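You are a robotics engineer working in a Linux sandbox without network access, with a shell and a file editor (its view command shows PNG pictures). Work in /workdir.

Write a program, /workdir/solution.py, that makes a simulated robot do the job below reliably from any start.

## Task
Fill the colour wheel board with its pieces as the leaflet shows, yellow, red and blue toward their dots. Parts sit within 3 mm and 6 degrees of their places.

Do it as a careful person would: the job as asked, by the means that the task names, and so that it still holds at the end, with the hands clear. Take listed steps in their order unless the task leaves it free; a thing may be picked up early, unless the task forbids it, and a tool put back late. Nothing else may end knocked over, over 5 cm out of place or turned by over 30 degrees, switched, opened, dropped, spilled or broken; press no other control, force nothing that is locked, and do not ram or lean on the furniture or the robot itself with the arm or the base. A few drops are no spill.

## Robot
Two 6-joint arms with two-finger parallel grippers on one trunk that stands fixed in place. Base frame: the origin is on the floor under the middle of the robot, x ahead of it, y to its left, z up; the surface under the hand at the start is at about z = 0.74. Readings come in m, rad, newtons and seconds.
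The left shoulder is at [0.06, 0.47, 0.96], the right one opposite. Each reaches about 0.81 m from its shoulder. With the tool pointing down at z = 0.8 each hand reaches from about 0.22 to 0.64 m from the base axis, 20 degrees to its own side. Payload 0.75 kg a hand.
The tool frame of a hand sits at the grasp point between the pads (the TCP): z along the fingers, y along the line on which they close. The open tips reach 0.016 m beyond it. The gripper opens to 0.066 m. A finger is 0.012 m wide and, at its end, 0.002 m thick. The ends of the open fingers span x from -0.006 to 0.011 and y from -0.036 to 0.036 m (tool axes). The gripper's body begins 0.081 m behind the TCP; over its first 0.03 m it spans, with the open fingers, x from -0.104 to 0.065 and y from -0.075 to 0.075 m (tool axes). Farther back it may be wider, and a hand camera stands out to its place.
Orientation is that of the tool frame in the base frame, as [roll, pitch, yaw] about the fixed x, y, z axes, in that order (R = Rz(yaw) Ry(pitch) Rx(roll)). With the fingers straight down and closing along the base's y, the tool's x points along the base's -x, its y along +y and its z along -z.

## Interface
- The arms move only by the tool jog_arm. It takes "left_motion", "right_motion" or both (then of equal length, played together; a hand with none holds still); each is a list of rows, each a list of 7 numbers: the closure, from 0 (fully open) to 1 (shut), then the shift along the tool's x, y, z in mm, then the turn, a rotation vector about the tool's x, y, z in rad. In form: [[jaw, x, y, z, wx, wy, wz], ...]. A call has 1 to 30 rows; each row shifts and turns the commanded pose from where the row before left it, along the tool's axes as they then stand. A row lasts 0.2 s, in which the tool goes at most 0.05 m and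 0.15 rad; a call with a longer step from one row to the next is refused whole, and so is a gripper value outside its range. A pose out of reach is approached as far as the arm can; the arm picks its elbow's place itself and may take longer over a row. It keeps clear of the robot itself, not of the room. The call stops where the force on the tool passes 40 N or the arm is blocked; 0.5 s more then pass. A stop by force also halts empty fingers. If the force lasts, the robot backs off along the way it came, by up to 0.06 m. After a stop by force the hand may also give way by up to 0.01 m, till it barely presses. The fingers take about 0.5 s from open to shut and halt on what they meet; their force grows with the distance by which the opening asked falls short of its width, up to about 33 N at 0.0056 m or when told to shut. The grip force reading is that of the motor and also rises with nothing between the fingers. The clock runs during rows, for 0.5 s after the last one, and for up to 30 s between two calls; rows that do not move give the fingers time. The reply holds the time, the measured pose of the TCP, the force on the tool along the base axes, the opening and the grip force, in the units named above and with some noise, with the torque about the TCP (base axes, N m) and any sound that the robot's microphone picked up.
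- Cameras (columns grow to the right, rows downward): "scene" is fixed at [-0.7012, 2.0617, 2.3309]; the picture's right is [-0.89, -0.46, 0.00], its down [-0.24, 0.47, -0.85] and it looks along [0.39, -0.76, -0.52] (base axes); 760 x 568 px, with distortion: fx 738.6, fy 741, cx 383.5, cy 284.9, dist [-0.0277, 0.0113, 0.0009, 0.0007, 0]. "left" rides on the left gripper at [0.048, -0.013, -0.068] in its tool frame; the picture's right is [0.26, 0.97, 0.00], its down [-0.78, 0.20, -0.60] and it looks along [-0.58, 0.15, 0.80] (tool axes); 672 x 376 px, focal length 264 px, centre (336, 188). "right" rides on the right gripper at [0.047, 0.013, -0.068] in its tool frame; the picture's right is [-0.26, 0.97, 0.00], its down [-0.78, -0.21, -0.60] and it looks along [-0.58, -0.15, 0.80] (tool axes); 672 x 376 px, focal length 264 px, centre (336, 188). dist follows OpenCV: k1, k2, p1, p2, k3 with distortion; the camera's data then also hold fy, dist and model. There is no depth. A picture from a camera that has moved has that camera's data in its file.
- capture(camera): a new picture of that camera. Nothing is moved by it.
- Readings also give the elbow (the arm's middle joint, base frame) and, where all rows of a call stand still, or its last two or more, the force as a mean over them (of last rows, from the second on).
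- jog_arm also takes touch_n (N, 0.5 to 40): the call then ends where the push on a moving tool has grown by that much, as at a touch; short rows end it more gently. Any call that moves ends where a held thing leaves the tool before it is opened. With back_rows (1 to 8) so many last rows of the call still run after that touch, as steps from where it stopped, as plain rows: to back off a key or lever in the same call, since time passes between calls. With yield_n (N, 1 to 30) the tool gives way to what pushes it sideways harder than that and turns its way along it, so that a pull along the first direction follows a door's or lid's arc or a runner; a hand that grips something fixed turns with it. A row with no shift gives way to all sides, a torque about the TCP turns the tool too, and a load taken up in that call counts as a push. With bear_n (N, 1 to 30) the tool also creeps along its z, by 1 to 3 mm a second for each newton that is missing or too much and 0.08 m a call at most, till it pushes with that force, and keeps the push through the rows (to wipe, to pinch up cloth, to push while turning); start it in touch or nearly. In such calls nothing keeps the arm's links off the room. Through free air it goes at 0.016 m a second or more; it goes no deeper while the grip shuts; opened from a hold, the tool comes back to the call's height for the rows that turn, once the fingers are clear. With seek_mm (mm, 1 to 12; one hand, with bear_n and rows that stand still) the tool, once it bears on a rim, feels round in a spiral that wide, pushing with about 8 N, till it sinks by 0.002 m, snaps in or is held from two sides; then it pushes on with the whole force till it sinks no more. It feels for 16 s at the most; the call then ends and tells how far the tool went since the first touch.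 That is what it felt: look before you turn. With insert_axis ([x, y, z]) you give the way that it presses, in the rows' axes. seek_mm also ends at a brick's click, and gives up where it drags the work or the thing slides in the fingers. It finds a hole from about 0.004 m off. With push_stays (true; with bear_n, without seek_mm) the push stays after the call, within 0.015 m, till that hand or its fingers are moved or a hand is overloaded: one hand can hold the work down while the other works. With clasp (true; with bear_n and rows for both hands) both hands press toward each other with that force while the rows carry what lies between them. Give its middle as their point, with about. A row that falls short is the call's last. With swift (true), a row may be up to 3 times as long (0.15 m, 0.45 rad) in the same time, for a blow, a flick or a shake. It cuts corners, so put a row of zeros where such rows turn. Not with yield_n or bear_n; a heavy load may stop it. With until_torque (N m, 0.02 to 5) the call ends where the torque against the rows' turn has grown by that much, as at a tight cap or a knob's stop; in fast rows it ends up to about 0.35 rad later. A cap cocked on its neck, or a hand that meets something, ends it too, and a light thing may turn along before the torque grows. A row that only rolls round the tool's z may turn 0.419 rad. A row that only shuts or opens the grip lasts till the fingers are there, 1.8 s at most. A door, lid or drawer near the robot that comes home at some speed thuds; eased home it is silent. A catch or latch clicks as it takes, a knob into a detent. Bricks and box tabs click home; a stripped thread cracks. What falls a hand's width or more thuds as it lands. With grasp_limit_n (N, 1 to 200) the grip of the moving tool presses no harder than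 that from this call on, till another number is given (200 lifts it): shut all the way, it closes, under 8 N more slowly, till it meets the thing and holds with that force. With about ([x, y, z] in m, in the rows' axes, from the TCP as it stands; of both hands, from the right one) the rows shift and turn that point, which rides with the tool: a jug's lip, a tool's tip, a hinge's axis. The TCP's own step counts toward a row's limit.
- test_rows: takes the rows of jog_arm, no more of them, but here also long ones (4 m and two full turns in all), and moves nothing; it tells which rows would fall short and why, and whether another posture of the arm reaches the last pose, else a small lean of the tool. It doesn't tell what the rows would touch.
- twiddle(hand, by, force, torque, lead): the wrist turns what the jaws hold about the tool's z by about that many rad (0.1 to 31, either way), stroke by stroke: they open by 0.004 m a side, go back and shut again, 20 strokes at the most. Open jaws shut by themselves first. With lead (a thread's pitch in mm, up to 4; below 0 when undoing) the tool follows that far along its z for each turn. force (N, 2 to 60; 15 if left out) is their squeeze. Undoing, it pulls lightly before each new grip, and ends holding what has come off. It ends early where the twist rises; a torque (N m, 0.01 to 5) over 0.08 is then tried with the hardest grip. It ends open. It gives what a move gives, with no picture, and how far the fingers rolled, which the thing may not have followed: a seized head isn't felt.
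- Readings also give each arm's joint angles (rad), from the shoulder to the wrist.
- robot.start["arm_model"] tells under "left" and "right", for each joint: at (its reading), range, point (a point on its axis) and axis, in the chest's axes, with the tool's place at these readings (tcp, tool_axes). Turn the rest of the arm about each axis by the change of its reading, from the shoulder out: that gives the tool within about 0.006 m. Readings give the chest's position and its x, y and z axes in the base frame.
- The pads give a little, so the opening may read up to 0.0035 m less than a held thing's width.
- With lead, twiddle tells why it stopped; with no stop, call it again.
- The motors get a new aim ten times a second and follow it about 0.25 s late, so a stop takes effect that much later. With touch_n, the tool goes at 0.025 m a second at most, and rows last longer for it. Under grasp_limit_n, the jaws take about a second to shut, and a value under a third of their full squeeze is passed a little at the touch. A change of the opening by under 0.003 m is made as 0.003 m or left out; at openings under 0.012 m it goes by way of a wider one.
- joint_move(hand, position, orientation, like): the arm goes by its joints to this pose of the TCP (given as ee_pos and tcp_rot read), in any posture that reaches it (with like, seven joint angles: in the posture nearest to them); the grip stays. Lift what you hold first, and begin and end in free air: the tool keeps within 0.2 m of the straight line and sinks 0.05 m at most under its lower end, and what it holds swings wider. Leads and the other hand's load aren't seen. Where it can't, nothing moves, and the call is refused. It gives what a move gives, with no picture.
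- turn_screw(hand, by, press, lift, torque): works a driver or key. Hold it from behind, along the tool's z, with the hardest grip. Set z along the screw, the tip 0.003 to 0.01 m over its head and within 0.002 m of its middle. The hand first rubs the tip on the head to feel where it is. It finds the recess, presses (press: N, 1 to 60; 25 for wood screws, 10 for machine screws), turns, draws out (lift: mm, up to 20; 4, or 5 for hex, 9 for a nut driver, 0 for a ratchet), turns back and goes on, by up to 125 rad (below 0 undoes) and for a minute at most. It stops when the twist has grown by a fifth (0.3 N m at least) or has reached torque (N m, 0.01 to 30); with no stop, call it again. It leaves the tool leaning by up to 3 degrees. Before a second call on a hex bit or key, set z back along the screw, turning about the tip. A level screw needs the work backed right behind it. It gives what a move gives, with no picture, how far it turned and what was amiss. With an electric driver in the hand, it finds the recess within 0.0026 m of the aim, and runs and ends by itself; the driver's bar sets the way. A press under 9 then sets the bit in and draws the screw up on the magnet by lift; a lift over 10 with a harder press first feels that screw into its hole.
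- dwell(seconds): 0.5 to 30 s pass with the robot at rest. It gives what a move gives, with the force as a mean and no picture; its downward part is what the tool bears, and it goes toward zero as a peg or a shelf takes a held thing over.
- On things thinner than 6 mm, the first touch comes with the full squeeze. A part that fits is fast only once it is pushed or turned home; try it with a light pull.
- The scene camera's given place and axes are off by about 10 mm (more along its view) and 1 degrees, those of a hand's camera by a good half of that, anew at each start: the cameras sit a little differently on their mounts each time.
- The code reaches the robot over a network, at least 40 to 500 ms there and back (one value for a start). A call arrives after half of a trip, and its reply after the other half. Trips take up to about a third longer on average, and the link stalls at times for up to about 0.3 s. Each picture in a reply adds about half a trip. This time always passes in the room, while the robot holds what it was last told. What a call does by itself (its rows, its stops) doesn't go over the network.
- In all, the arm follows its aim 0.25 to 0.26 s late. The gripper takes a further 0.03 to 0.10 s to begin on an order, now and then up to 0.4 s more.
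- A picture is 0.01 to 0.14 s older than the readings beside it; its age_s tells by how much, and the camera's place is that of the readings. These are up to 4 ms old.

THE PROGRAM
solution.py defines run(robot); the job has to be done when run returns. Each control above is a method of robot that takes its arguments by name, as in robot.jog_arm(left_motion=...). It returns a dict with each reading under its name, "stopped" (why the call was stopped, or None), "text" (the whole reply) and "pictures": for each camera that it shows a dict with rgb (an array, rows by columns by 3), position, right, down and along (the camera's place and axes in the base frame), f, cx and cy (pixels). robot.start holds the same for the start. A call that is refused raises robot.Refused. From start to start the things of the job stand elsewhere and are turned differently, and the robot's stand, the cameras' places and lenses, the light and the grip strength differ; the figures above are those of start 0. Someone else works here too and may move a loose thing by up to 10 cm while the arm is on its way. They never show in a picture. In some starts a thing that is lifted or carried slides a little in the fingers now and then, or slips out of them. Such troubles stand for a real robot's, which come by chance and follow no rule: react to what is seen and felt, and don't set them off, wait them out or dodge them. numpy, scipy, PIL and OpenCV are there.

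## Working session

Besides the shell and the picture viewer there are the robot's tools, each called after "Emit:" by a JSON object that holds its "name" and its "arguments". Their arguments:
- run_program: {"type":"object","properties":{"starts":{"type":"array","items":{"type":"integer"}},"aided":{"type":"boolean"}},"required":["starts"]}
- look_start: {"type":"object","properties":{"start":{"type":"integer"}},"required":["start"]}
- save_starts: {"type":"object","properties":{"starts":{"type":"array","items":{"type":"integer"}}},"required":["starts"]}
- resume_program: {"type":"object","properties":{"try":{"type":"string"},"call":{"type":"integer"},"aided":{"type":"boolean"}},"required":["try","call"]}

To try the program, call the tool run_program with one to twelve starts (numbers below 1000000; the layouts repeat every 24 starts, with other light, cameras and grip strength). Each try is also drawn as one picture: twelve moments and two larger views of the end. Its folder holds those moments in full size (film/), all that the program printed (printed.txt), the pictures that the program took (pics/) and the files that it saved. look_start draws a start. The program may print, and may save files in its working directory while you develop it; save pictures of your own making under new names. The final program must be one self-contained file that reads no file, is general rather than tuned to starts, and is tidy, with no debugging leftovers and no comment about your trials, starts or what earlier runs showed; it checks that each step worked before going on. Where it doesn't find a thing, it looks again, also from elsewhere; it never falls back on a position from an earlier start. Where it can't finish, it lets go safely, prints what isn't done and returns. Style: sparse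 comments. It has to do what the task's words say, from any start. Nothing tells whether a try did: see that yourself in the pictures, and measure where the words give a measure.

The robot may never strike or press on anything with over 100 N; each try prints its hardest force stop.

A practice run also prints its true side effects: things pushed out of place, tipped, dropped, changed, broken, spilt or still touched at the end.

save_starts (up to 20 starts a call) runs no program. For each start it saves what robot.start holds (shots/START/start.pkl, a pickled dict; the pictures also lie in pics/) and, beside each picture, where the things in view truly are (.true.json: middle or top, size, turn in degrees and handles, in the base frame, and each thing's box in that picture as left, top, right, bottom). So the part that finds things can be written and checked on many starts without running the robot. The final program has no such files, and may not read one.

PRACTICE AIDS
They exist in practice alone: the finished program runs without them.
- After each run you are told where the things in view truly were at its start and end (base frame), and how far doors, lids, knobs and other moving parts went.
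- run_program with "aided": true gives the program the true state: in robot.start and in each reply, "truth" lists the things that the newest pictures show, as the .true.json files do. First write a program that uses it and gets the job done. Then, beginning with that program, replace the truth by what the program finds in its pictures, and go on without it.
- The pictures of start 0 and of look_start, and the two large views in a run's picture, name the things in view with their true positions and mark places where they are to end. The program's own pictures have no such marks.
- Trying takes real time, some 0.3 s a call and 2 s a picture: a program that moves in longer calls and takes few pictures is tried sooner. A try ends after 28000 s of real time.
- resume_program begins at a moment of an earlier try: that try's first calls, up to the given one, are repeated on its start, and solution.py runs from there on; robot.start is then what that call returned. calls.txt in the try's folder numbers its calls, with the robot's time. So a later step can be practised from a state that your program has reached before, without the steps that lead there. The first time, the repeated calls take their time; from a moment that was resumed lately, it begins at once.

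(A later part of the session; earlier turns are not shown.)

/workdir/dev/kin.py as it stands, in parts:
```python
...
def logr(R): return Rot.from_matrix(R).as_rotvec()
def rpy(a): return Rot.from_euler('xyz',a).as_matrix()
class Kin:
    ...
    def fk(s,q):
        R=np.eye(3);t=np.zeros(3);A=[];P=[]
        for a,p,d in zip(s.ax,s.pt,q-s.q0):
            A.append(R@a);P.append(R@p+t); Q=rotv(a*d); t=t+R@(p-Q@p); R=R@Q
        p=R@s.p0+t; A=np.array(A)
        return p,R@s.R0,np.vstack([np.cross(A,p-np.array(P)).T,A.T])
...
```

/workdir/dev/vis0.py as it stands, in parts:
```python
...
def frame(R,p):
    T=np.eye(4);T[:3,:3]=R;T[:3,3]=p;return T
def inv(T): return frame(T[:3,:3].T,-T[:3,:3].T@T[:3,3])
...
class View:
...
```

View /workdir/v/a.png

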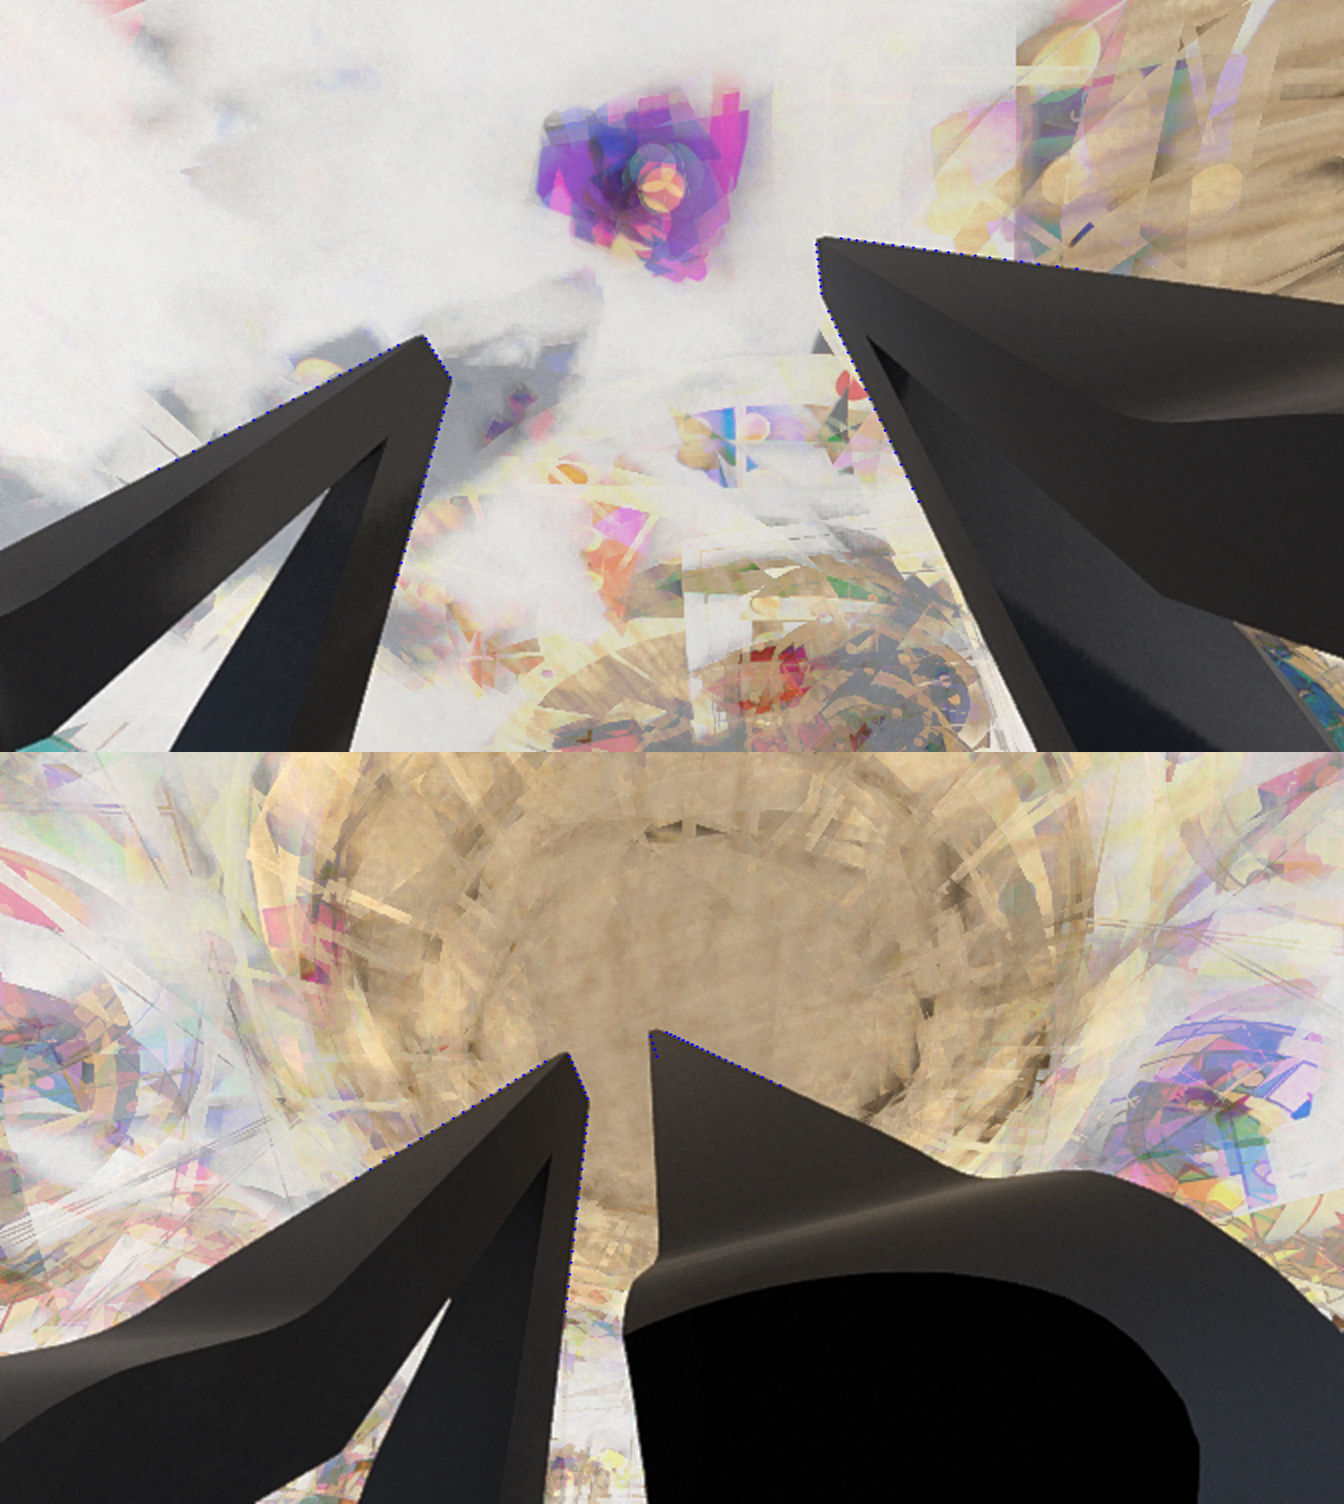

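```bash
cd /workdir; cat > dev/m1.py <<'E'
import sys;sys.path.insert(0,'dev');sys.path.insert(0,'.')
from vis0 import *; import pickle,time
np.set_printoptions(suppress=True,linewidth=200,precision=2)
L=pickle.load(open('runs/005_start0/log.pkl','rb'))
K={h:Kin(L[0][3],h) for h in('left','right')}
for k,(tag,h,qc,r) in enumerate(L):
    if tag.startswith('cap'):
        p=L[k-1][3]; A=frame(rpy(p[h+'_tcp_rot']),p[h+'_ee_pos']);C=View(r['pictures'][h]).T;M=inv(A)@C
        q=np.array(p[h+'_joint angles'])[K[h].idx];F=frame(*K[h].fk(q)[1::-1])
        print(k,tag,h,M[:3,3]*1000,A[:3,:3]@(M[:3,3]-[.0475,.013*(1 if h=='right' else -1),-.068])*1000,(inv(F)@C)[:3,3]*1000,logr(M[:3,:3])*1000,r['pictures'][h]['age_s'],q)
E
python3 dev/m1.py
```

```text
4 cap right [ 46.55  13.04 -66.54] [ 0.96  0.04 -1.45] [ 46.13  13.32 -67.38] [-447.9  -582.22 1758.27] 0.082 [ 0.79  0.67  1.29 -0.    1.18  0.79]
11 capj0_6 right [ 46.3   12.85 -67.11] [ 1.21 -0.12 -0.88] [ 46.36  12.74 -67.3 ] [-446.15 -580.61 1758.72] 0.08 [ 0.82  0.67  1.29 -0.01  1.18  0.79]
18 capj0_0 right [ 45.96  12.88 -66.98] [ 1.54 -0.12 -1.01] [ 46.22  12.94 -67.67] [-446.04 -582.18 1759.47] 0.078 [ 0.79  0.67  1.3  -0.01  1.17  0.79]
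25 capj0_-6 right [ 46.17  13.15 -67.19] [ 1.34  0.09 -0.8 ] [ 46.51  13.19 -67.58] [-446.28 -582.12 1758.41] 0.086 [ 0.75  0.67  1.3  -0.01  1.17  0.79]
28 capj0_0 right [ 46.11  13.23 -66.99] [ 1.39  0.22 -1.  ] [ 46.52  13.16 -66.8 ] [-446.31 -584.26 1758.6 ] 0.093 [ 0.78  0.67  1.3  -0.01  1.17  0.79]
35 capj1_6 right [ 46.29  12.8  -66.95] [ 1.2  -0.23 -1.06] [ 46.28  12.8  -66.8 ] [-446.65 -580.88 1758.19] 0.068 [ 0.79  0.7   1.3  -0.01  1.17  0.79]
42 capj1_0 right [ 46.25  13.02 -67.25] [ 1.24  0.   -0.77] [ 46.45  12.6  -67.09] [-446.64 -581.38 1757.95] 0.086 [ 0.79  0.7   1.3  -0.01  1.17  0.79]
49 capj1_-6 right [ 46.14  12.83 -67.22] [ 1.36 -0.17 -0.77] [ 45.93  13.   -67.99] [-446.15 -582.15 1757.59] 0.081 [ 0.79  0.67  1.3  -0.01  1.17  0.79]
52 capj1_0 right [ 46.24  13.3  -67.01] [ 1.26  0.3  -0.99] [ 45.77  12.99 -67.32] [-446.59 -582.04 1758.85] 0.064 [ 0.78  0.67  1.3  -0.01  1.17  0.78]
59 capj2_6 right [ 46.58  12.96 -66.98] [ 0.9  -0.07 -1.04] [ 46.67  13.05 -67.01] [-445.64 -582.14 1759.04] 0.082 [ 0.78  0.67  1.34 -0.01  1.17  0.78]
66 capj2_0 right [ 46.35  13.03 -67.23] [ 1.15  0.01 -0.78] [ 45.91  12.82 -67.39] [-446.95 -582.68 1759.12] 0.081 [ 0.78  0.67  1.31 -0.01  1.18  0.79]
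73 capj2_-6 right [ 46.3   13.08 -67.25] [ 1.21  0.09 -0.72] [ 47.01  13.17 -67.38] [-446.77 -582.81 1757.37] 0.079 [ 0.79  0.67  1.27 -0.01  1.18  0.79]
76 capj2_0 right [ 46.27  13.17 -67.15] [ 1.23  0.16 -0.84] [ 46.55  13.39 -67.52] [-444.95 -582.26 1758.19] 0.062 [ 0.79  0.68  1.29 -0.01  1.18  0.79]
83 capj3_6 right [ 46.41  13.21 -67.51] [ 1.08  0.2  -0.52] [ 46.07  12.95 -67.9 ] [-446.45 -582.16 1759.84] 0.067 [0.79 0.68 1.3  0.03 1.18 0.79]
90 capj3_0 right [ 46.36  13.28 -67.08] [ 1.14  0.27 -0.93] [ 46.27  13.33 -67.09] [-450.1  -581.13 1759.07] 0.063 [ 0.78  0.68  1.3  -0.01  1.18  0.79]
97 capj3_-6 right [ 46.59  13.02 -67.25] [ 0.92  0.01 -0.73] [ 46.66  12.8  -66.94] [-446.62 -582.22 1758.77] 0.081 [ 0.78  0.68  1.3  -0.04  1.18  0.79]
100 capj3_0 right [ 46.24  13.06 -67.08] [ 1.26  0.05 -0.92] [ 46.02  13.04 -67.02] [-446.86 -581.84 1759.65] 0.088 [ 0.78  0.68  1.3  -0.01  1.18  0.79]
107 capj4_6 right [ 46.29  13.13 -67.21] [ 1.18  0.1  -0.83] [ 46.44  12.86 -66.95] [-447.22 -582.09 1759.21] 0.072 [ 0.78  0.68  1.3  -0.    1.21  0.78]
114 capj4_0 right [ 46.39  13.28 -67.19] [ 1.1   0.27 -0.82] [ 46.    13.15 -67.73] [-447.56 -581.82 1758.5 ] 0.067 [ 0.78  0.68  1.3  -0.01  1.18  0.79]
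121 capj4_-6 right [ 46.39  12.97 -66.87] [ 1.14 -0.02 -1.1 ] [ 46.44  12.7  -67.18] [-445.56 -581.68 1758.39] 0.069 [ 0.78  0.68  1.3  -0.01  1.14  0.79]
124 capj4_0 right [ 46.69  12.88 -67.18] [ 0.81 -0.13 -0.82] [ 46.4   12.79 -67.4 ] [-448.   -582.19 1759.12] 0.062 [ 0.78  0.68  1.31 -0.01  1.17  0.79]
131 capj5_6 right [ 46.63  13.05 -67.32] [ 0.87  0.02 -0.69] [ 46.29  12.89 -67.59] [-446.29 -582.42 1759.31] 0.067 [ 0.78  0.68  1.31 -0.01  1.17  0.81]
138 capj5_0 right [ 46.69  12.98 -67.18] [ 0.81 -0.03 -0.82] [ 46.48  12.81 -66.61] [-448.09 -582.12 1759.51] 0.072 [ 0.78  0.68  1.31 -0.01  1.17  0.79]
145 capj5_-6 right [ 46.03  12.94 -67.45] [ 1.47 -0.02 -0.55] [ 46.16  12.86 -67.04] [-446.71 -581.51 1758.66] 0.08 [ 0.78  0.68  1.31 -0.01  1.17  0.75]
148 capj5_0 right [ 46.15  12.88 -67.39] [ 1.35 -0.11 -0.61] [ 46.34  12.69 -66.95] [-445.58 -581.42 1759.63] 0.083 [ 0.78  0.68  1.31 -0.01  1.17  0.78]
151 cappose right [ 46.47  12.28 -67.44] [ 1.25 -0.04 -0.58] [ 46.5   12.49 -67.79] [-446.97 -580.34 1758.6 ] 0.069 [ 0.81  0.64  1.37 -0.01  1.16  0.22]
154 cappose right [ 46.61  11.44 -67.22] [ 1.78  0.26 -0.78] [ 46.82  11.52 -67.31] [-449.15 -579.8  1757.84] 0.065 [ 0.7   0.61  1.36 -0.01  1.17 -0.5 ]
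157 cappose right [ 47.13  10.82 -67.41] [ 2.04  0.84 -0.6 ] [ 47.2   10.9  -67.86] [-447.84 -579.83 1758.32] 0.074 [ 0.72  0.74  1.17 -0.01  1.24 -1.07]
160 cappose right [ 47.98  10.68 -66.85] [ 1.94  1.37 -1.15] [ 47.73  10.86 -66.6 ] [-454.61 -581.73 1751.99] 0.09 [ 0.73  0.88  0.87 -0.01  1.39 -1.66]
163 cappose right [ 48.86  11.82 -67.14] [ 1.53  0.96 -0.85] [ 48.73  11.6  -68.16] [-450.17 -582.58 1757.64] 0.062 [ 0.73  0.89  0.86 -0.01  1.38 -2.26]
166 cappose right [ 47.36  11.12 -66.49] [ 1.65  0.91 -1.5 ] [ 47.42  11.5  -66.53] [-451.2  -579.74 1761.47] 0.084 [ 0.8   0.92  0.8  -0.01  1.43 -1.21]
170 cappose right [ 47.15  13.4  -67.54] [ 0.33  0.39 -0.48] [ 47.13  12.98 -66.85] [-449.65 -582.32 1764.37] 0.071 [ 0.82  0.76  1.15 -0.01  1.26  0.81]
173 cappose right [ 47.02  14.18 -67.04] [ 1.17  0.49 -0.96] [ 47.26  14.25 -68.08] [-445.54 -583.57 1761.59] 0.068 [ 0.82  0.92  0.81 -0.01  1.42  1.61]
176 cappose right [ 48.23  14.13 -67.09] [ 1.15  0.71 -0.91] [ 48.24  13.48 -67.6 ] [-447.69 -584.43 1759.98] 0.064 [ 0.82  1.02  0.61 -0.01  1.52  2.41]
179 cappose right [ 46.06  13.04 -67.77] [ 1.31  0.02 -0.65] [ 46.32  13.18 -67.75] [-444.3  -580.71 1757.2 ] 0.073 [0.75 0.78 0.98 0.19 1.63 0.74]
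182 cappose right [ 46.44  12.97 -66.56] [ 1.42 -0.06 -1.09] [ 46.61  12.79 -67.2 ] [-451.13 -583.   1755.08] 0.092 [ 0.95  0.53  1.6  -0.32  0.9   1.13]
185 cappiece right [ 46.16  12.94 -67.41] [ 1.2  -0.06 -0.84] [ 46.5   13.04 -67.38] [-446.37 -581.58 1758.71] 0.067 [0.46 0.53 1.47 0.09 1.31 0.43]
187 cappiece right [ 46.5   13.09 -66.99] [ 0.98  0.07 -1.04] [ 46.97  12.95 -66.59] [-450.97 -581.65 1759.48] 0.085 [ 0.51  0.5   1.71 -0.    0.96  0.5 ]
189 cappiece right [ 46.87  11.41 -67.1 ] [ 1.62  0.49 -0.94] [ 46.97  11.59 -67.25] [-450.62 -580.08 1757.3 ] 0.075 [ 0.54  0.5   1.73 -0.01  0.94 -0.95]
192 cappiece right [ 46.37  12.91 -67.77] [ 1.06 -0.09 -0.45] [ 46.57  12.53 -67.56] [-444.23 -580.83 1761.22] 0.063 [0.25 0.38 1.77 0.05 1.19 0.22]
194 cappiece right [ 46.66  12.67 -66.64] [ 0.8  -0.34 -1.38] [ 46.7   13.02 -67.18] [-449.97 -584.65 1757.05] 0.067 [0.27 0.33 2.   0.01 0.83 0.26]
196 cappiece right [ 47.01  11.29 -67.01] [ 1.73  0.35 -1.02] [ 47.26  11.49 -67.19] [-449.1  -579.29 1757.06] 0.077 [ 0.31  0.31  2.04 -0.    0.81 -1.18]
199 cappiece right [ 46.    13.8  -67.61] [ 1.39  0.81 -0.67] [ 46.37  13.94 -67.67] [-447.26 -578.17 1763.14] 0.085 [0.54 0.3  1.87 0.1  1.14 0.48]
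201 cappiece right [ 46.65  12.6  -66.26] [ 0.82 -0.42 -1.75] [ 46.84  12.7  -66.51] [-450.16 -583.79 1757.73] 0.089 [ 0.61  0.31  2.05 -0.    0.81  0.61]
203 cappiece right [ 47.17  11.52 -66.98] [ 1.49  0.2  -1.04] [ 47.55  11.58 -66.95] [-451.65 -581.   1754.71] 0.089 [ 0.65  0.29  2.07 -0.01  0.8  -0.84]
206 cappiece left [ 46.37 -13.06 -69.5 ] [ 1.4  -0.06  1.24] [ 46.72 -13.25 -69.19] [-542.98 -421.72 1263.91] 0.076 [0.48 0.98 0.59 0.1  1.75 0.49]
208 cappiece left [ 47.78 -12.19 -68.38] [-0.26  0.81  0.39] [ 47.57 -12.33 -69.07] [-544.09 -420.23 1264.49] 0.071 [0.52 0.85 1.09 0.02 1.24 0.52]
210 cappiece left [ 48.14 -12.28 -68.71] [0.68 0.69 0.69] [ 48.18 -12.4  -68.83] [-541.54 -421.26 1268.8 ] 0.09 [ 0.55  0.84  1.12  0.01  1.22 -0.95]
212 cappiece left [ 47.89 -11.92 -68.68] [-0.22  1.09  0.74] [ 48.02 -11.72 -68.72] [-540.14 -416.63 1262.97] 0.067 [0.34 0.64 1.28 0.08 1.43 0.31]
214 cappiece left [ 47.35 -12.51 -68.7 ] [0.17 0.49 0.69] [ 47.71 -12.42 -68.05] [-543.66 -419.39 1262.41] 0.072 [0.37 0.58 1.59 0.02 1.   0.36]
216 cappiece left [ 47.99 -12.68 -68.38] [0.3  0.51 0.37] [ 48.2  -12.78 -68.21] [-540.23 -421.92 1268.4 ] 0.081 [ 0.41  0.56  1.62  0.01  0.98 -1.1 ]
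218 cappiece left [ 47.54 -12.81 -68.59] [0.07 0.2  0.59] [ 48.04 -13.01 -68.67] [-542.04 -415.8  1261.46] 0.081 [0.58 0.56 1.36 0.12 1.38 0.55]
220 cappiece left [ 47.62 -13.23 -68.32] [-0.11 -0.23  0.33] [ 47.52 -13.43 -68.7 ] [-544.81 -420.82 1264.82] 0.086 [0.64 0.56 1.62 0.02 0.99 0.64]
222 cappiece left [ 47.52 -12.34 -68.65] [0.66 0.07 0.64] [ 47.57 -12.62 -68.95] [-542.85 -421.53 1265.23] 0.086 [ 0.68  0.56  1.63  0.01  0.98 -0.82]
224 cappose left [ 47.32 -12.82 -69.5 ] [ 0.36 -0.28  1.45] [ 47.53 -13.24 -69.8 ] [-545.55 -421.14 1260.61] 0.087 [ 0.88  1.13  0.27 -0.02  1.9  -0.23]
226 cappose left [ 47.62 -12.41 -68.54] [0.51 0.31 0.55] [ 47.62 -12.67 -68.71] [-543.67 -419.25 1263.19] 0.089 [ 0.89  1.15  0.23 -0.02  1.89 -0.22]
228 cappose left [ 47.72 -12.46 -68.72] [0.14 0.49 0.77] [ 47.66 -12.34 -68.3 ] [-541.6  -418.88 1264.29] 0.089 [ 0.92  1.15  0.24 -0.02  1.88  0.38]
230 cappose left [ 47.59 -12.35 -69.02] [0.46 0.4  1.05] [ 47.42 -12.34 -68.53] [-542.3  -420.05 1264.61] 0.094 [ 0.92  1.14  0.33 -0.02  1.83  0.18]
```

```bash
cd /workdir; ls; ls dev runs runs/*; cat solution.py; cat dev/kin.py; cat dev/vis0.py
```

```text
dev
mont.py
pics
runs
shots
solution.py
start0
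v
dev:
b1.pkl
b1.py
c1.pkl
c1.py
f0.py
f1.py
geo0.py
geo1.pkl
geo1.py
k1.py
kin.py
m1.py
p0.py
p1.py
p2.pkl
p2.py
vis0.py

runs:
003_start5
004_start0
005_start0

runs/003_start5:
pics

runs/004_start0:
calls.txt
film
film.png
log.pkl
pics
printed.txt
solution.py

runs/005_start0:
calls.txt
film
film.png
log.pkl
pics
printed.txt
solution.py
import numpy as np
from scipy.spatial.transform import Rotation as Rot
def rotv(v):
    a=np.linalg.norm(v)
    if a<1e-12: return np.eye(3)
    x,y,z=np.asarray(v)/a; K=np.array([[0,-z,y],[z,0,-x],[-y,x,0]])
    return np.eye(3)+np.sin(a)*K+(1-np.cos(a))*K@K
def logr(R): return Rot.from_matrix(R).as_rotvec()
def rpy(a): return Rot.from_euler('xyz',a).as_matrix()
class Kin:
    def __init__(s,start,h):
        m=start['arm_model'][h]; ax=np.array(m['axis'],float); s.idx=[i for i in range(len(ax)) if np.linalg.norm(ax[i])>.5]
        C=np.array(start['chest axes'],float).T; c=np.array(start['chest position'],float)
        s.ax=ax[s.idx]@C.T; s.ax/=np.linalg.norm(s.ax,axis=1)[:,None]
        s.pt=np.array(m['point'])[s.idx]@C.T+c; s.q0=np.array(m['at'])[s.idx]; s.rng=np.array(m['range'])[s.idx]
        s.p0=C@np.array(m['tcp'])+c; s.R0=Rot.from_matrix(C@np.array(m['tool_axes']).T).as_matrix()
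    def fk(s,q):
        R=np.eye(3);t=np.zeros(3);A=[];P=[]
        for a,p,d in zip(s.ax,s.pt,q-s.q0):
            A.append(R@a);P.append(R@p+t); Q=rotv(a*d); t=t+R@(p-Q@p); R=R@Q
        p=R@s.p0+t; A=np.array(A)
        return p,R@s.R0,np.vstack([np.cross(A,p-np.array(P)).T,A.T])
    def ik(s,p,R,q):
        q=np.array(q,float)
        for _ in range(40):
            p1,R1,J=s.fk(q); e=np.r_[p-p1,logr(R@R1.T)]
            if np.abs(e).max()<1e-7: break
            d=np.linalg.solve(J.T@J+1e-7*np.eye(6),J.T@e); q+=d*min(1,.3/np.abs(d).max())
        return q
import pickle
np.set_printoptions(suppress=True,linewidth=200,precision=4)
LOG=[]
def down(yaw,pitch=0): return rotv([0,0,yaw])@rotv([0,pitch,0])@np.diag([-1.,1,-1])
def run(robot):
    S={'r':robot.start}
    K={h:Kin(robot.start,h) for h in('left','right')}
    C={h:(K[h].p0.copy(),K[h].R0.copy()) for h in K}
    Q={h:K[h].q0.copy() for h in K}
    def rec(tag,h,r):
        S['r']=r; LOG.append((tag,h,Q[h].copy(),{k:v for k,v in r.items() if k!='text'})); return r
    def go(h,p,R,jaw=0,tag='go',hold=0):
        p0,R0=C[h]; p=np.array(p,float)
        rv=logr(R0.T@R)
        n=int(max(1,np.ceil(np.linalg.norm(p-p0)/0.03),np.ceil(np.linalg.norm(rv)/0.14)))
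        rows=[];Rk=R0
        for k in range(n):
            rows.append([jaw,*(Rk.T@(p-p0)/n*1000),*(rv/n)]); Rk=Rk@rotv(rv/n)
            Q[h]=K[h].ik(p0+(p-p0)*(k+1)/n,Rk,Q[h])
        rows+=[[jaw,0,0,0,0,0,0]]*hold
        C[h]=(p,R)
        r=rec(tag,h,robot.jog_arm(**{h+'_motion':[[float(x) for x in w] for w in rows]}))
        q=np.array(r[h+'_joint angles'])[K[h].idx]
        print(tag,h,n,Q[h],'q-cmd',np.round((q-Q[h])*1000),np.round((np.array(r[h+'_ee_pos'])-p)*1000,1),r['stopped'],r[h+'_contact_force'],r['time'])
    def goq(h,q,**k):
        p,R,_=K[h].fk(q); go(h,p,R,**k)
    def cap(h,tag=''):
        r=robot.capture(camera=h); LOG.append(('cap'+tag,h,Q[h].copy(),dict(r)))
    rec('start','right',robot.start)
    go('left',[0.35,0.25,1.0],down(0))
    h='right'
    go(h,[0.42,-0.11,0.90],down(0),.8)
    go(h,[0.42,-0.11,0.84],down(0),.8); cap(h)
    q0=Q[h].copy()
    for j in range(6):
        for k in [1,2,3,4,5,6,5,4,3,2,1,0,-1,-2,-3,-4,-5,-6,-3,0]:
            q=q0.copy(); q[j]+=k*.006
            goq(h,q,jaw=.8,tag=f'j{j}_{k}')
            if k in(6,0,-6): cap(h,f'j{j}_{k}')
    for p,y,t in [((.40,-.11,.85),.6,0),((.44,-.15,.85),1.2,0),((.46,-.12,.84),1.8,0),((.48,-.09,.85),2.4,0),((.48,-.09,.84),3.0,0),((.46,-.06,.85),2,0),((.42,-.08,.85),0,0),((.45,-.05,.85),-.8,0),((.46,-.04,.85),-1.6,0),((.40,-.1,.9),0,.3),((.38,-.1,.85),0,-.3)]:
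        go(h,C[h][0]+[0,0,.02],C[h][1],.8)
        if abs(y-np.arctan2(-C[h][1][1,0],-C[h][1][0,0]))>1.9: go(h,C[h][0],down(1.),.8)
        go(h,p,down(y,t),.8); cap(h,'pose')
    for c in [(.428,-.258),(.402,-.368),(.339,-.263)]:
        go(h,[*C[h][0][:2],.88],down(0),0)
        go(h,[c[0]+.02,c[1],.86],down(0,.2),0); cap(h,'piece')
        go(h,[c[0]+.01,c[1],.82],down(0),0); cap(h,'piece')
        go(h,[c[0],c[1]+.01,.82],down(1.5),0); cap(h,'piece')
    go(h,[.35,-.3,1.0],down(0),0)
    h='left'
    for c in [(.519,.2),(.476,.3),(.413,.196)]:
        go(h,[c[0]+.02,c[1],.88],down(0,.2),0); cap(h,'piece')
        go(h,[c[0]+.01,c[1],.82],down(0),0); cap(h,'piece')
        go(h,[c[0],c[1]-.01,.82],down(-1.5),0); cap(h,'piece')
    go(h,[.42,.0,.9],down(-1,.2),0); cap(h,'pose')
    go(h,[.44,-.06,.85],down(-1,0),.8); cap(h,'pose')
    go(h,[.42,-.09,.85],down(0,0),.8); cap(h,'pose')
    go(h,[.45,-.09,.85],down(-2,0),.8); cap(h,'pose')
    pickle.dump(LOG,open('log.pkl','wb'))
import numpy as np
from scipy.spatial.transform import Rotation as Rot
def rotv(v):
    a=np.linalg.norm(v)
    if a<1e-12: return np.eye(3)
    x,y,z=np.asarray(v)/a; K=np.array([[0,-z,y],[z,0,-x],[-y,x,0]])
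    return np.eye(3)+np.sin(a)*K+(1-np.cos(a))*K@K
def logr(R): return Rot.from_matrix(R).as_rotvec()
def rpy(a): return Rot.from_euler('xyz',a).as_matrix()
class Kin:
    def __init__(s,start,h):
        m=start['arm_model'][h]; ax=np.array(m['axis'],float); s.idx=[i for i in range(len(ax)) if np.linalg.norm(ax[i])>.5]
        C=np.array(start['chest axes'],float).T; c=np.array(start['chest position'],float)
        s.ax=ax[s.idx]@C.T; s.ax/=np.linalg.norm(s.ax,axis=1)[:,None]
        s.pt=np.array(m['point'])[s.idx]@C.T+c; s.q0=np.array(m['at'])[s.idx]; s.rng=np.array(m['range'])[s.idx]
        s.p0=C@np.array(m['tcp'])+c; s.R0=Rot.from_matrix(C@np.array(m['tool_axes']).T).as_matrix()
    def fk(s,q):
        R=np.eye(3);t=np.zeros(3);A=[];P=[]
        for a,p,d in zip(s.ax,s.pt,q-s.q0):
            A.append(R@a);P.append(R@p+t); Q=rotv(a*d); t=t+R@(p-Q@p); R=R@Q
        p=R@s.p0+t; A=np.array(A)
        return p,R@s.R0,np.vstack([np.cross(A,p-np.array(P)).T,A.T])
    def ik(s,p,R,q):
        q=np.array(q,float)
        for _ in range(40):
            p1,R1,J=s.fk(q); e=np.r_[p-p1,logr(R@R1.T)]
            if np.abs(e).max()<1e-7: break
            d=np.linalg.solve(J.T@J+1e-7*np.eye(6),J.T@e); q+=d*min(1,.3/np.abs(d).max())
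        return q
import numpy as np, cv2
from kin import *
def frame(R,p):
    T=np.eye(4);T[:3,:3]=R;T[:3,3]=p;return T
def inv(T): return frame(T[:3,:3].T,-T[:3,:3].T@T[:3,3])
def apply(T,P): return P@T[:3,:3].T+T[:3,3]
def twist(x): return frame(rotv(x[3:]),x[:3])
class View:
    def __init__(s,pic):
        s.rgb=pic['rgb']; s.f=pic['f']; s.c=np.array([pic['cx']-.5,pic['cy']-.5])
        s.T=frame(Rot.from_matrix(np.stack([pic['right'],pic['down'],pic['along']],1)).as_matrix(),pic['position'])
        s.im=cv2.GaussianBlur(s.rgb.astype(np.float32),(0,0),.6)
        s.h,s.w=s.im.shape[:2]
        s.lum=np.log(s.im[...,0]*.5+s.im[...,1]*.5+60)
        s.warm=(s.im[...,0]-s.im[...,2])/(s.im.sum(2)/3+40)
    def px(s,X): return X[...,:2]/np.maximum(X[...,2:],1e-3)*s.f+s.c
    def at(s,im,uv):
        uv=np.asarray(uv,np.float32)
        return cv2.remap(im,uv[...,0],uv[...,1],cv2.INTER_LINEAR,borderMode=cv2.BORDER_REPLICATE)
    def inside(s,uv,m=2): return (uv[...,0]>m)&(uv[...,0]<s.w-1-m)&(uv[...,1]>m)&(uv[...,1]<s.h-1-m)
    def normals(s,T,P,D,N):
        X=apply(T,P); uv=s.px(X); t=s.px(X+1e-4*D@T[:3,:3].T)-uv
        n=np.c_[t[:,1],-t[:,0]]/(np.linalg.norm(t,axis=1)[:,None]+1e-12)
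        n*=np.sign(((s.px(X+1e-4*N@T[:3,:3].T)-uv)*n).sum(1))[:,None]
        return X,uv,n
G=dict(Ro=.12955,r2=.113,r1=.08055,w=.0017,Rh=.074)
def board_edges(g):
    P=[];N=[];K=[]
    for a in np.radians(np.arange(0,360,2)+1):
        u=np.array([np.cos(a),np.sin(a)]); P.append(g['Ro']*u);N.append(u);K.append(0)
    for k in range(12):
        c=np.radians(30*k)
        for d in np.radians(np.linspace(-12,12,13)):
            u=np.array([np.cos(c+d),np.sin(c+d)])
            P.append(g['r2']*u);N.append(-u);K.append(1)
            P.append(g['r1']*u);N.append(u);K.append(2)
        for s in(-1,1):
            a=c+s*np.radians(15);u=np.array([np.cos(a),np.sin(a)]);n=-s*np.array([-u[1],u[0]])
            for r in np.linspace(.084,.108,8):
                P.append(r*u+g['w']*n);N.append(n);K.append(3)
    for k in range(6):
        a=np.radians(60*k+30);u=np.array([np.cos(a),np.sin(a)]);t=np.array([-u[1],u[0]])
        for s in np.linspace(-.032,.032,20):
            P.append(u*g['Rh']*np.cos(np.pi/6)+t*s);N.append(-u);K.append(4)
    z=lambda A:np.c_[np.array(A),np.zeros(len(A))]
    P,N=z(P),z(N)
    return P,np.cross([0,0,1],N),N,np.array(K)
BE=board_edges(G)
def gn(v,T,P,n,m,w,scale,prior=None):
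    for _ in range(4):
        X=apply(T,P); r=((v.px(X)-m)*n).sum(1)
        g=np.c_[n,-(n*X[:,:2]).sum(1)/X[:,2]]*v.f/X[:,2:]@T[:3,:3]
        J=np.c_[g,np.cross(P,g)]; W=w/(1+(r/scale)**2)**2
        H=J.T@(J*W[:,None]); b=J.T@(W*r)
        if prior is not None:
            T0,sig=prior; D=inv(T0)@T; e=np.r_[D[:3,3],logr(D[:3,:3])]
            H=H+np.diag(1/sig**2); b=b+e/sig**2
        T=T@twist(-np.linalg.solve(H,b))
    return T,r,H
def board_match(v,T,rng,free):
    P,D,N,K=BE; X,uv,n=v.normals(T,P,D,N)
    ok=v.inside(uv,3)&(X[:,2]>.02); ok&=v.at(free,uv[None])[0]>.9
    eye=inv(T)[:3,3]; ok&=(K>0)|(((eye-P)*N).sum(1)<0)
    s=np.arange(-rng-1,rng+1.1,.5); q=uv[ok,None]+s[None,:,None]*n[ok,None]
    a=np.where((K[ok]==0)[:,None],v.at(v.warm,q),v.at(v.lum,q))
    d=a[:,:-2]-a[:,2:]; s=s[1:-1]
    j=np.clip((np.minimum(d,.12+.3*d)*(1-.4*(s/rng)**2)).argmax(1),1,len(s)-2); i=np.arange(len(j))
    l,c,r=d[i,j-1],d[i,j],d[i,j+1]
    off=s[j]+.5*np.clip(.5*(l-r)/np.minimum(l-2*c+r,-1e-6),-1,1)
    return np.flatnonzero(ok),n[ok],uv[ok]+off[:,None]*n[ok],np.clip((c-.01)/.05,0,1)
def board_refine(v,T,free,rngs=(6,4,3,2,2)):
    T0=T
    for rng in rngs:
        i,n,m,w=board_match(v,T,rng,free)
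        T,r,H=gn(v,T,BE[0][i],n,m,w,rng/2.5,(T0,np.array([.02]*3+[.05]*3)))
    return T,(w*np.exp(-(r/.8)**2)).sum()/max(len(i),150)
def board_search(v,T,free,span=(.02,.02,.012),top=6):
    P,D,N,K=BE; X,uv,n=v.normals(T,P,D,N)
    ok=v.inside(uv,-20)&(X[:,2]>.02)&(K>0); ok[::2]=False
    gx=cv2.Sobel(v.lum,-1,1,0)/8; gy=cv2.Sobel(v.lum,-1,0,1)/8; mag=np.hypot(gx,gy)+1e-6
    A=np.arange(16)*np.pi/8; M=[]
    for a in A:
        r=np.clip(-(gx*np.cos(a)+gy*np.sin(a))/mag,0,1)**4*np.clip(mag/.05,0,1)
        r=cv2.GaussianBlur(cv2.dilate(r.astype(np.float32),np.ones((5,5))),(0,0),1.5); M.append(np.pad((r-r[free>.5].mean())*free,1))
    M=np.array(M); b=np.round(np.arctan2(n[ok,1],n[ok,0])/(np.pi/8)).astype(int)%16
    g=np.stack(np.meshgrid(*[np.arange(-s,s+1e-6,d) for s,d in zip(span,(.002,.002,.003))]),-1).reshape(-1,3)
    q=np.round(v.px(X[ok][None].astype(np.float32)+(g@T[:3,:3].T)[:,None].astype(np.float32))).astype(int)+1
    sc=M[b[None],np.clip(q[...,1],0,v.h+1),np.clip(q[...,0],0,v.w+1)].sum(1)
    out=[]
    for _ in range(top):
        k=sc.argmax(); out.append(board_refine(v,T@frame(np.eye(3),g[k]),free)); sc[np.linalg.norm(g-g[k],axis=1)<.007]=-1e9
    return max(out,key=lambda o:o[1])
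def free_mask(v):
    dark=(v.im.max(2)<95).astype(np.uint8); dark=cv2.morphologyEx(dark,cv2.MORPH_OPEN,np.ones((13,13)))
    return 1-cv2.dilate(dark,np.ones((9,9))).astype(np.float32)
def draw(v,uvs,sc=2):
    im=cv2.resize(v.rgb[...,::-1],None,fx=sc,fy=sc,interpolation=cv2.INTER_CUBIC)
    for u in uvs:
        if abs(u).max()<2000: cv2.circle(im,tuple(np.int32(((u+.5)*sc-.5)*16)),14,(255,0,0),-1,cv2.LINE_AA,4)
    return im
```

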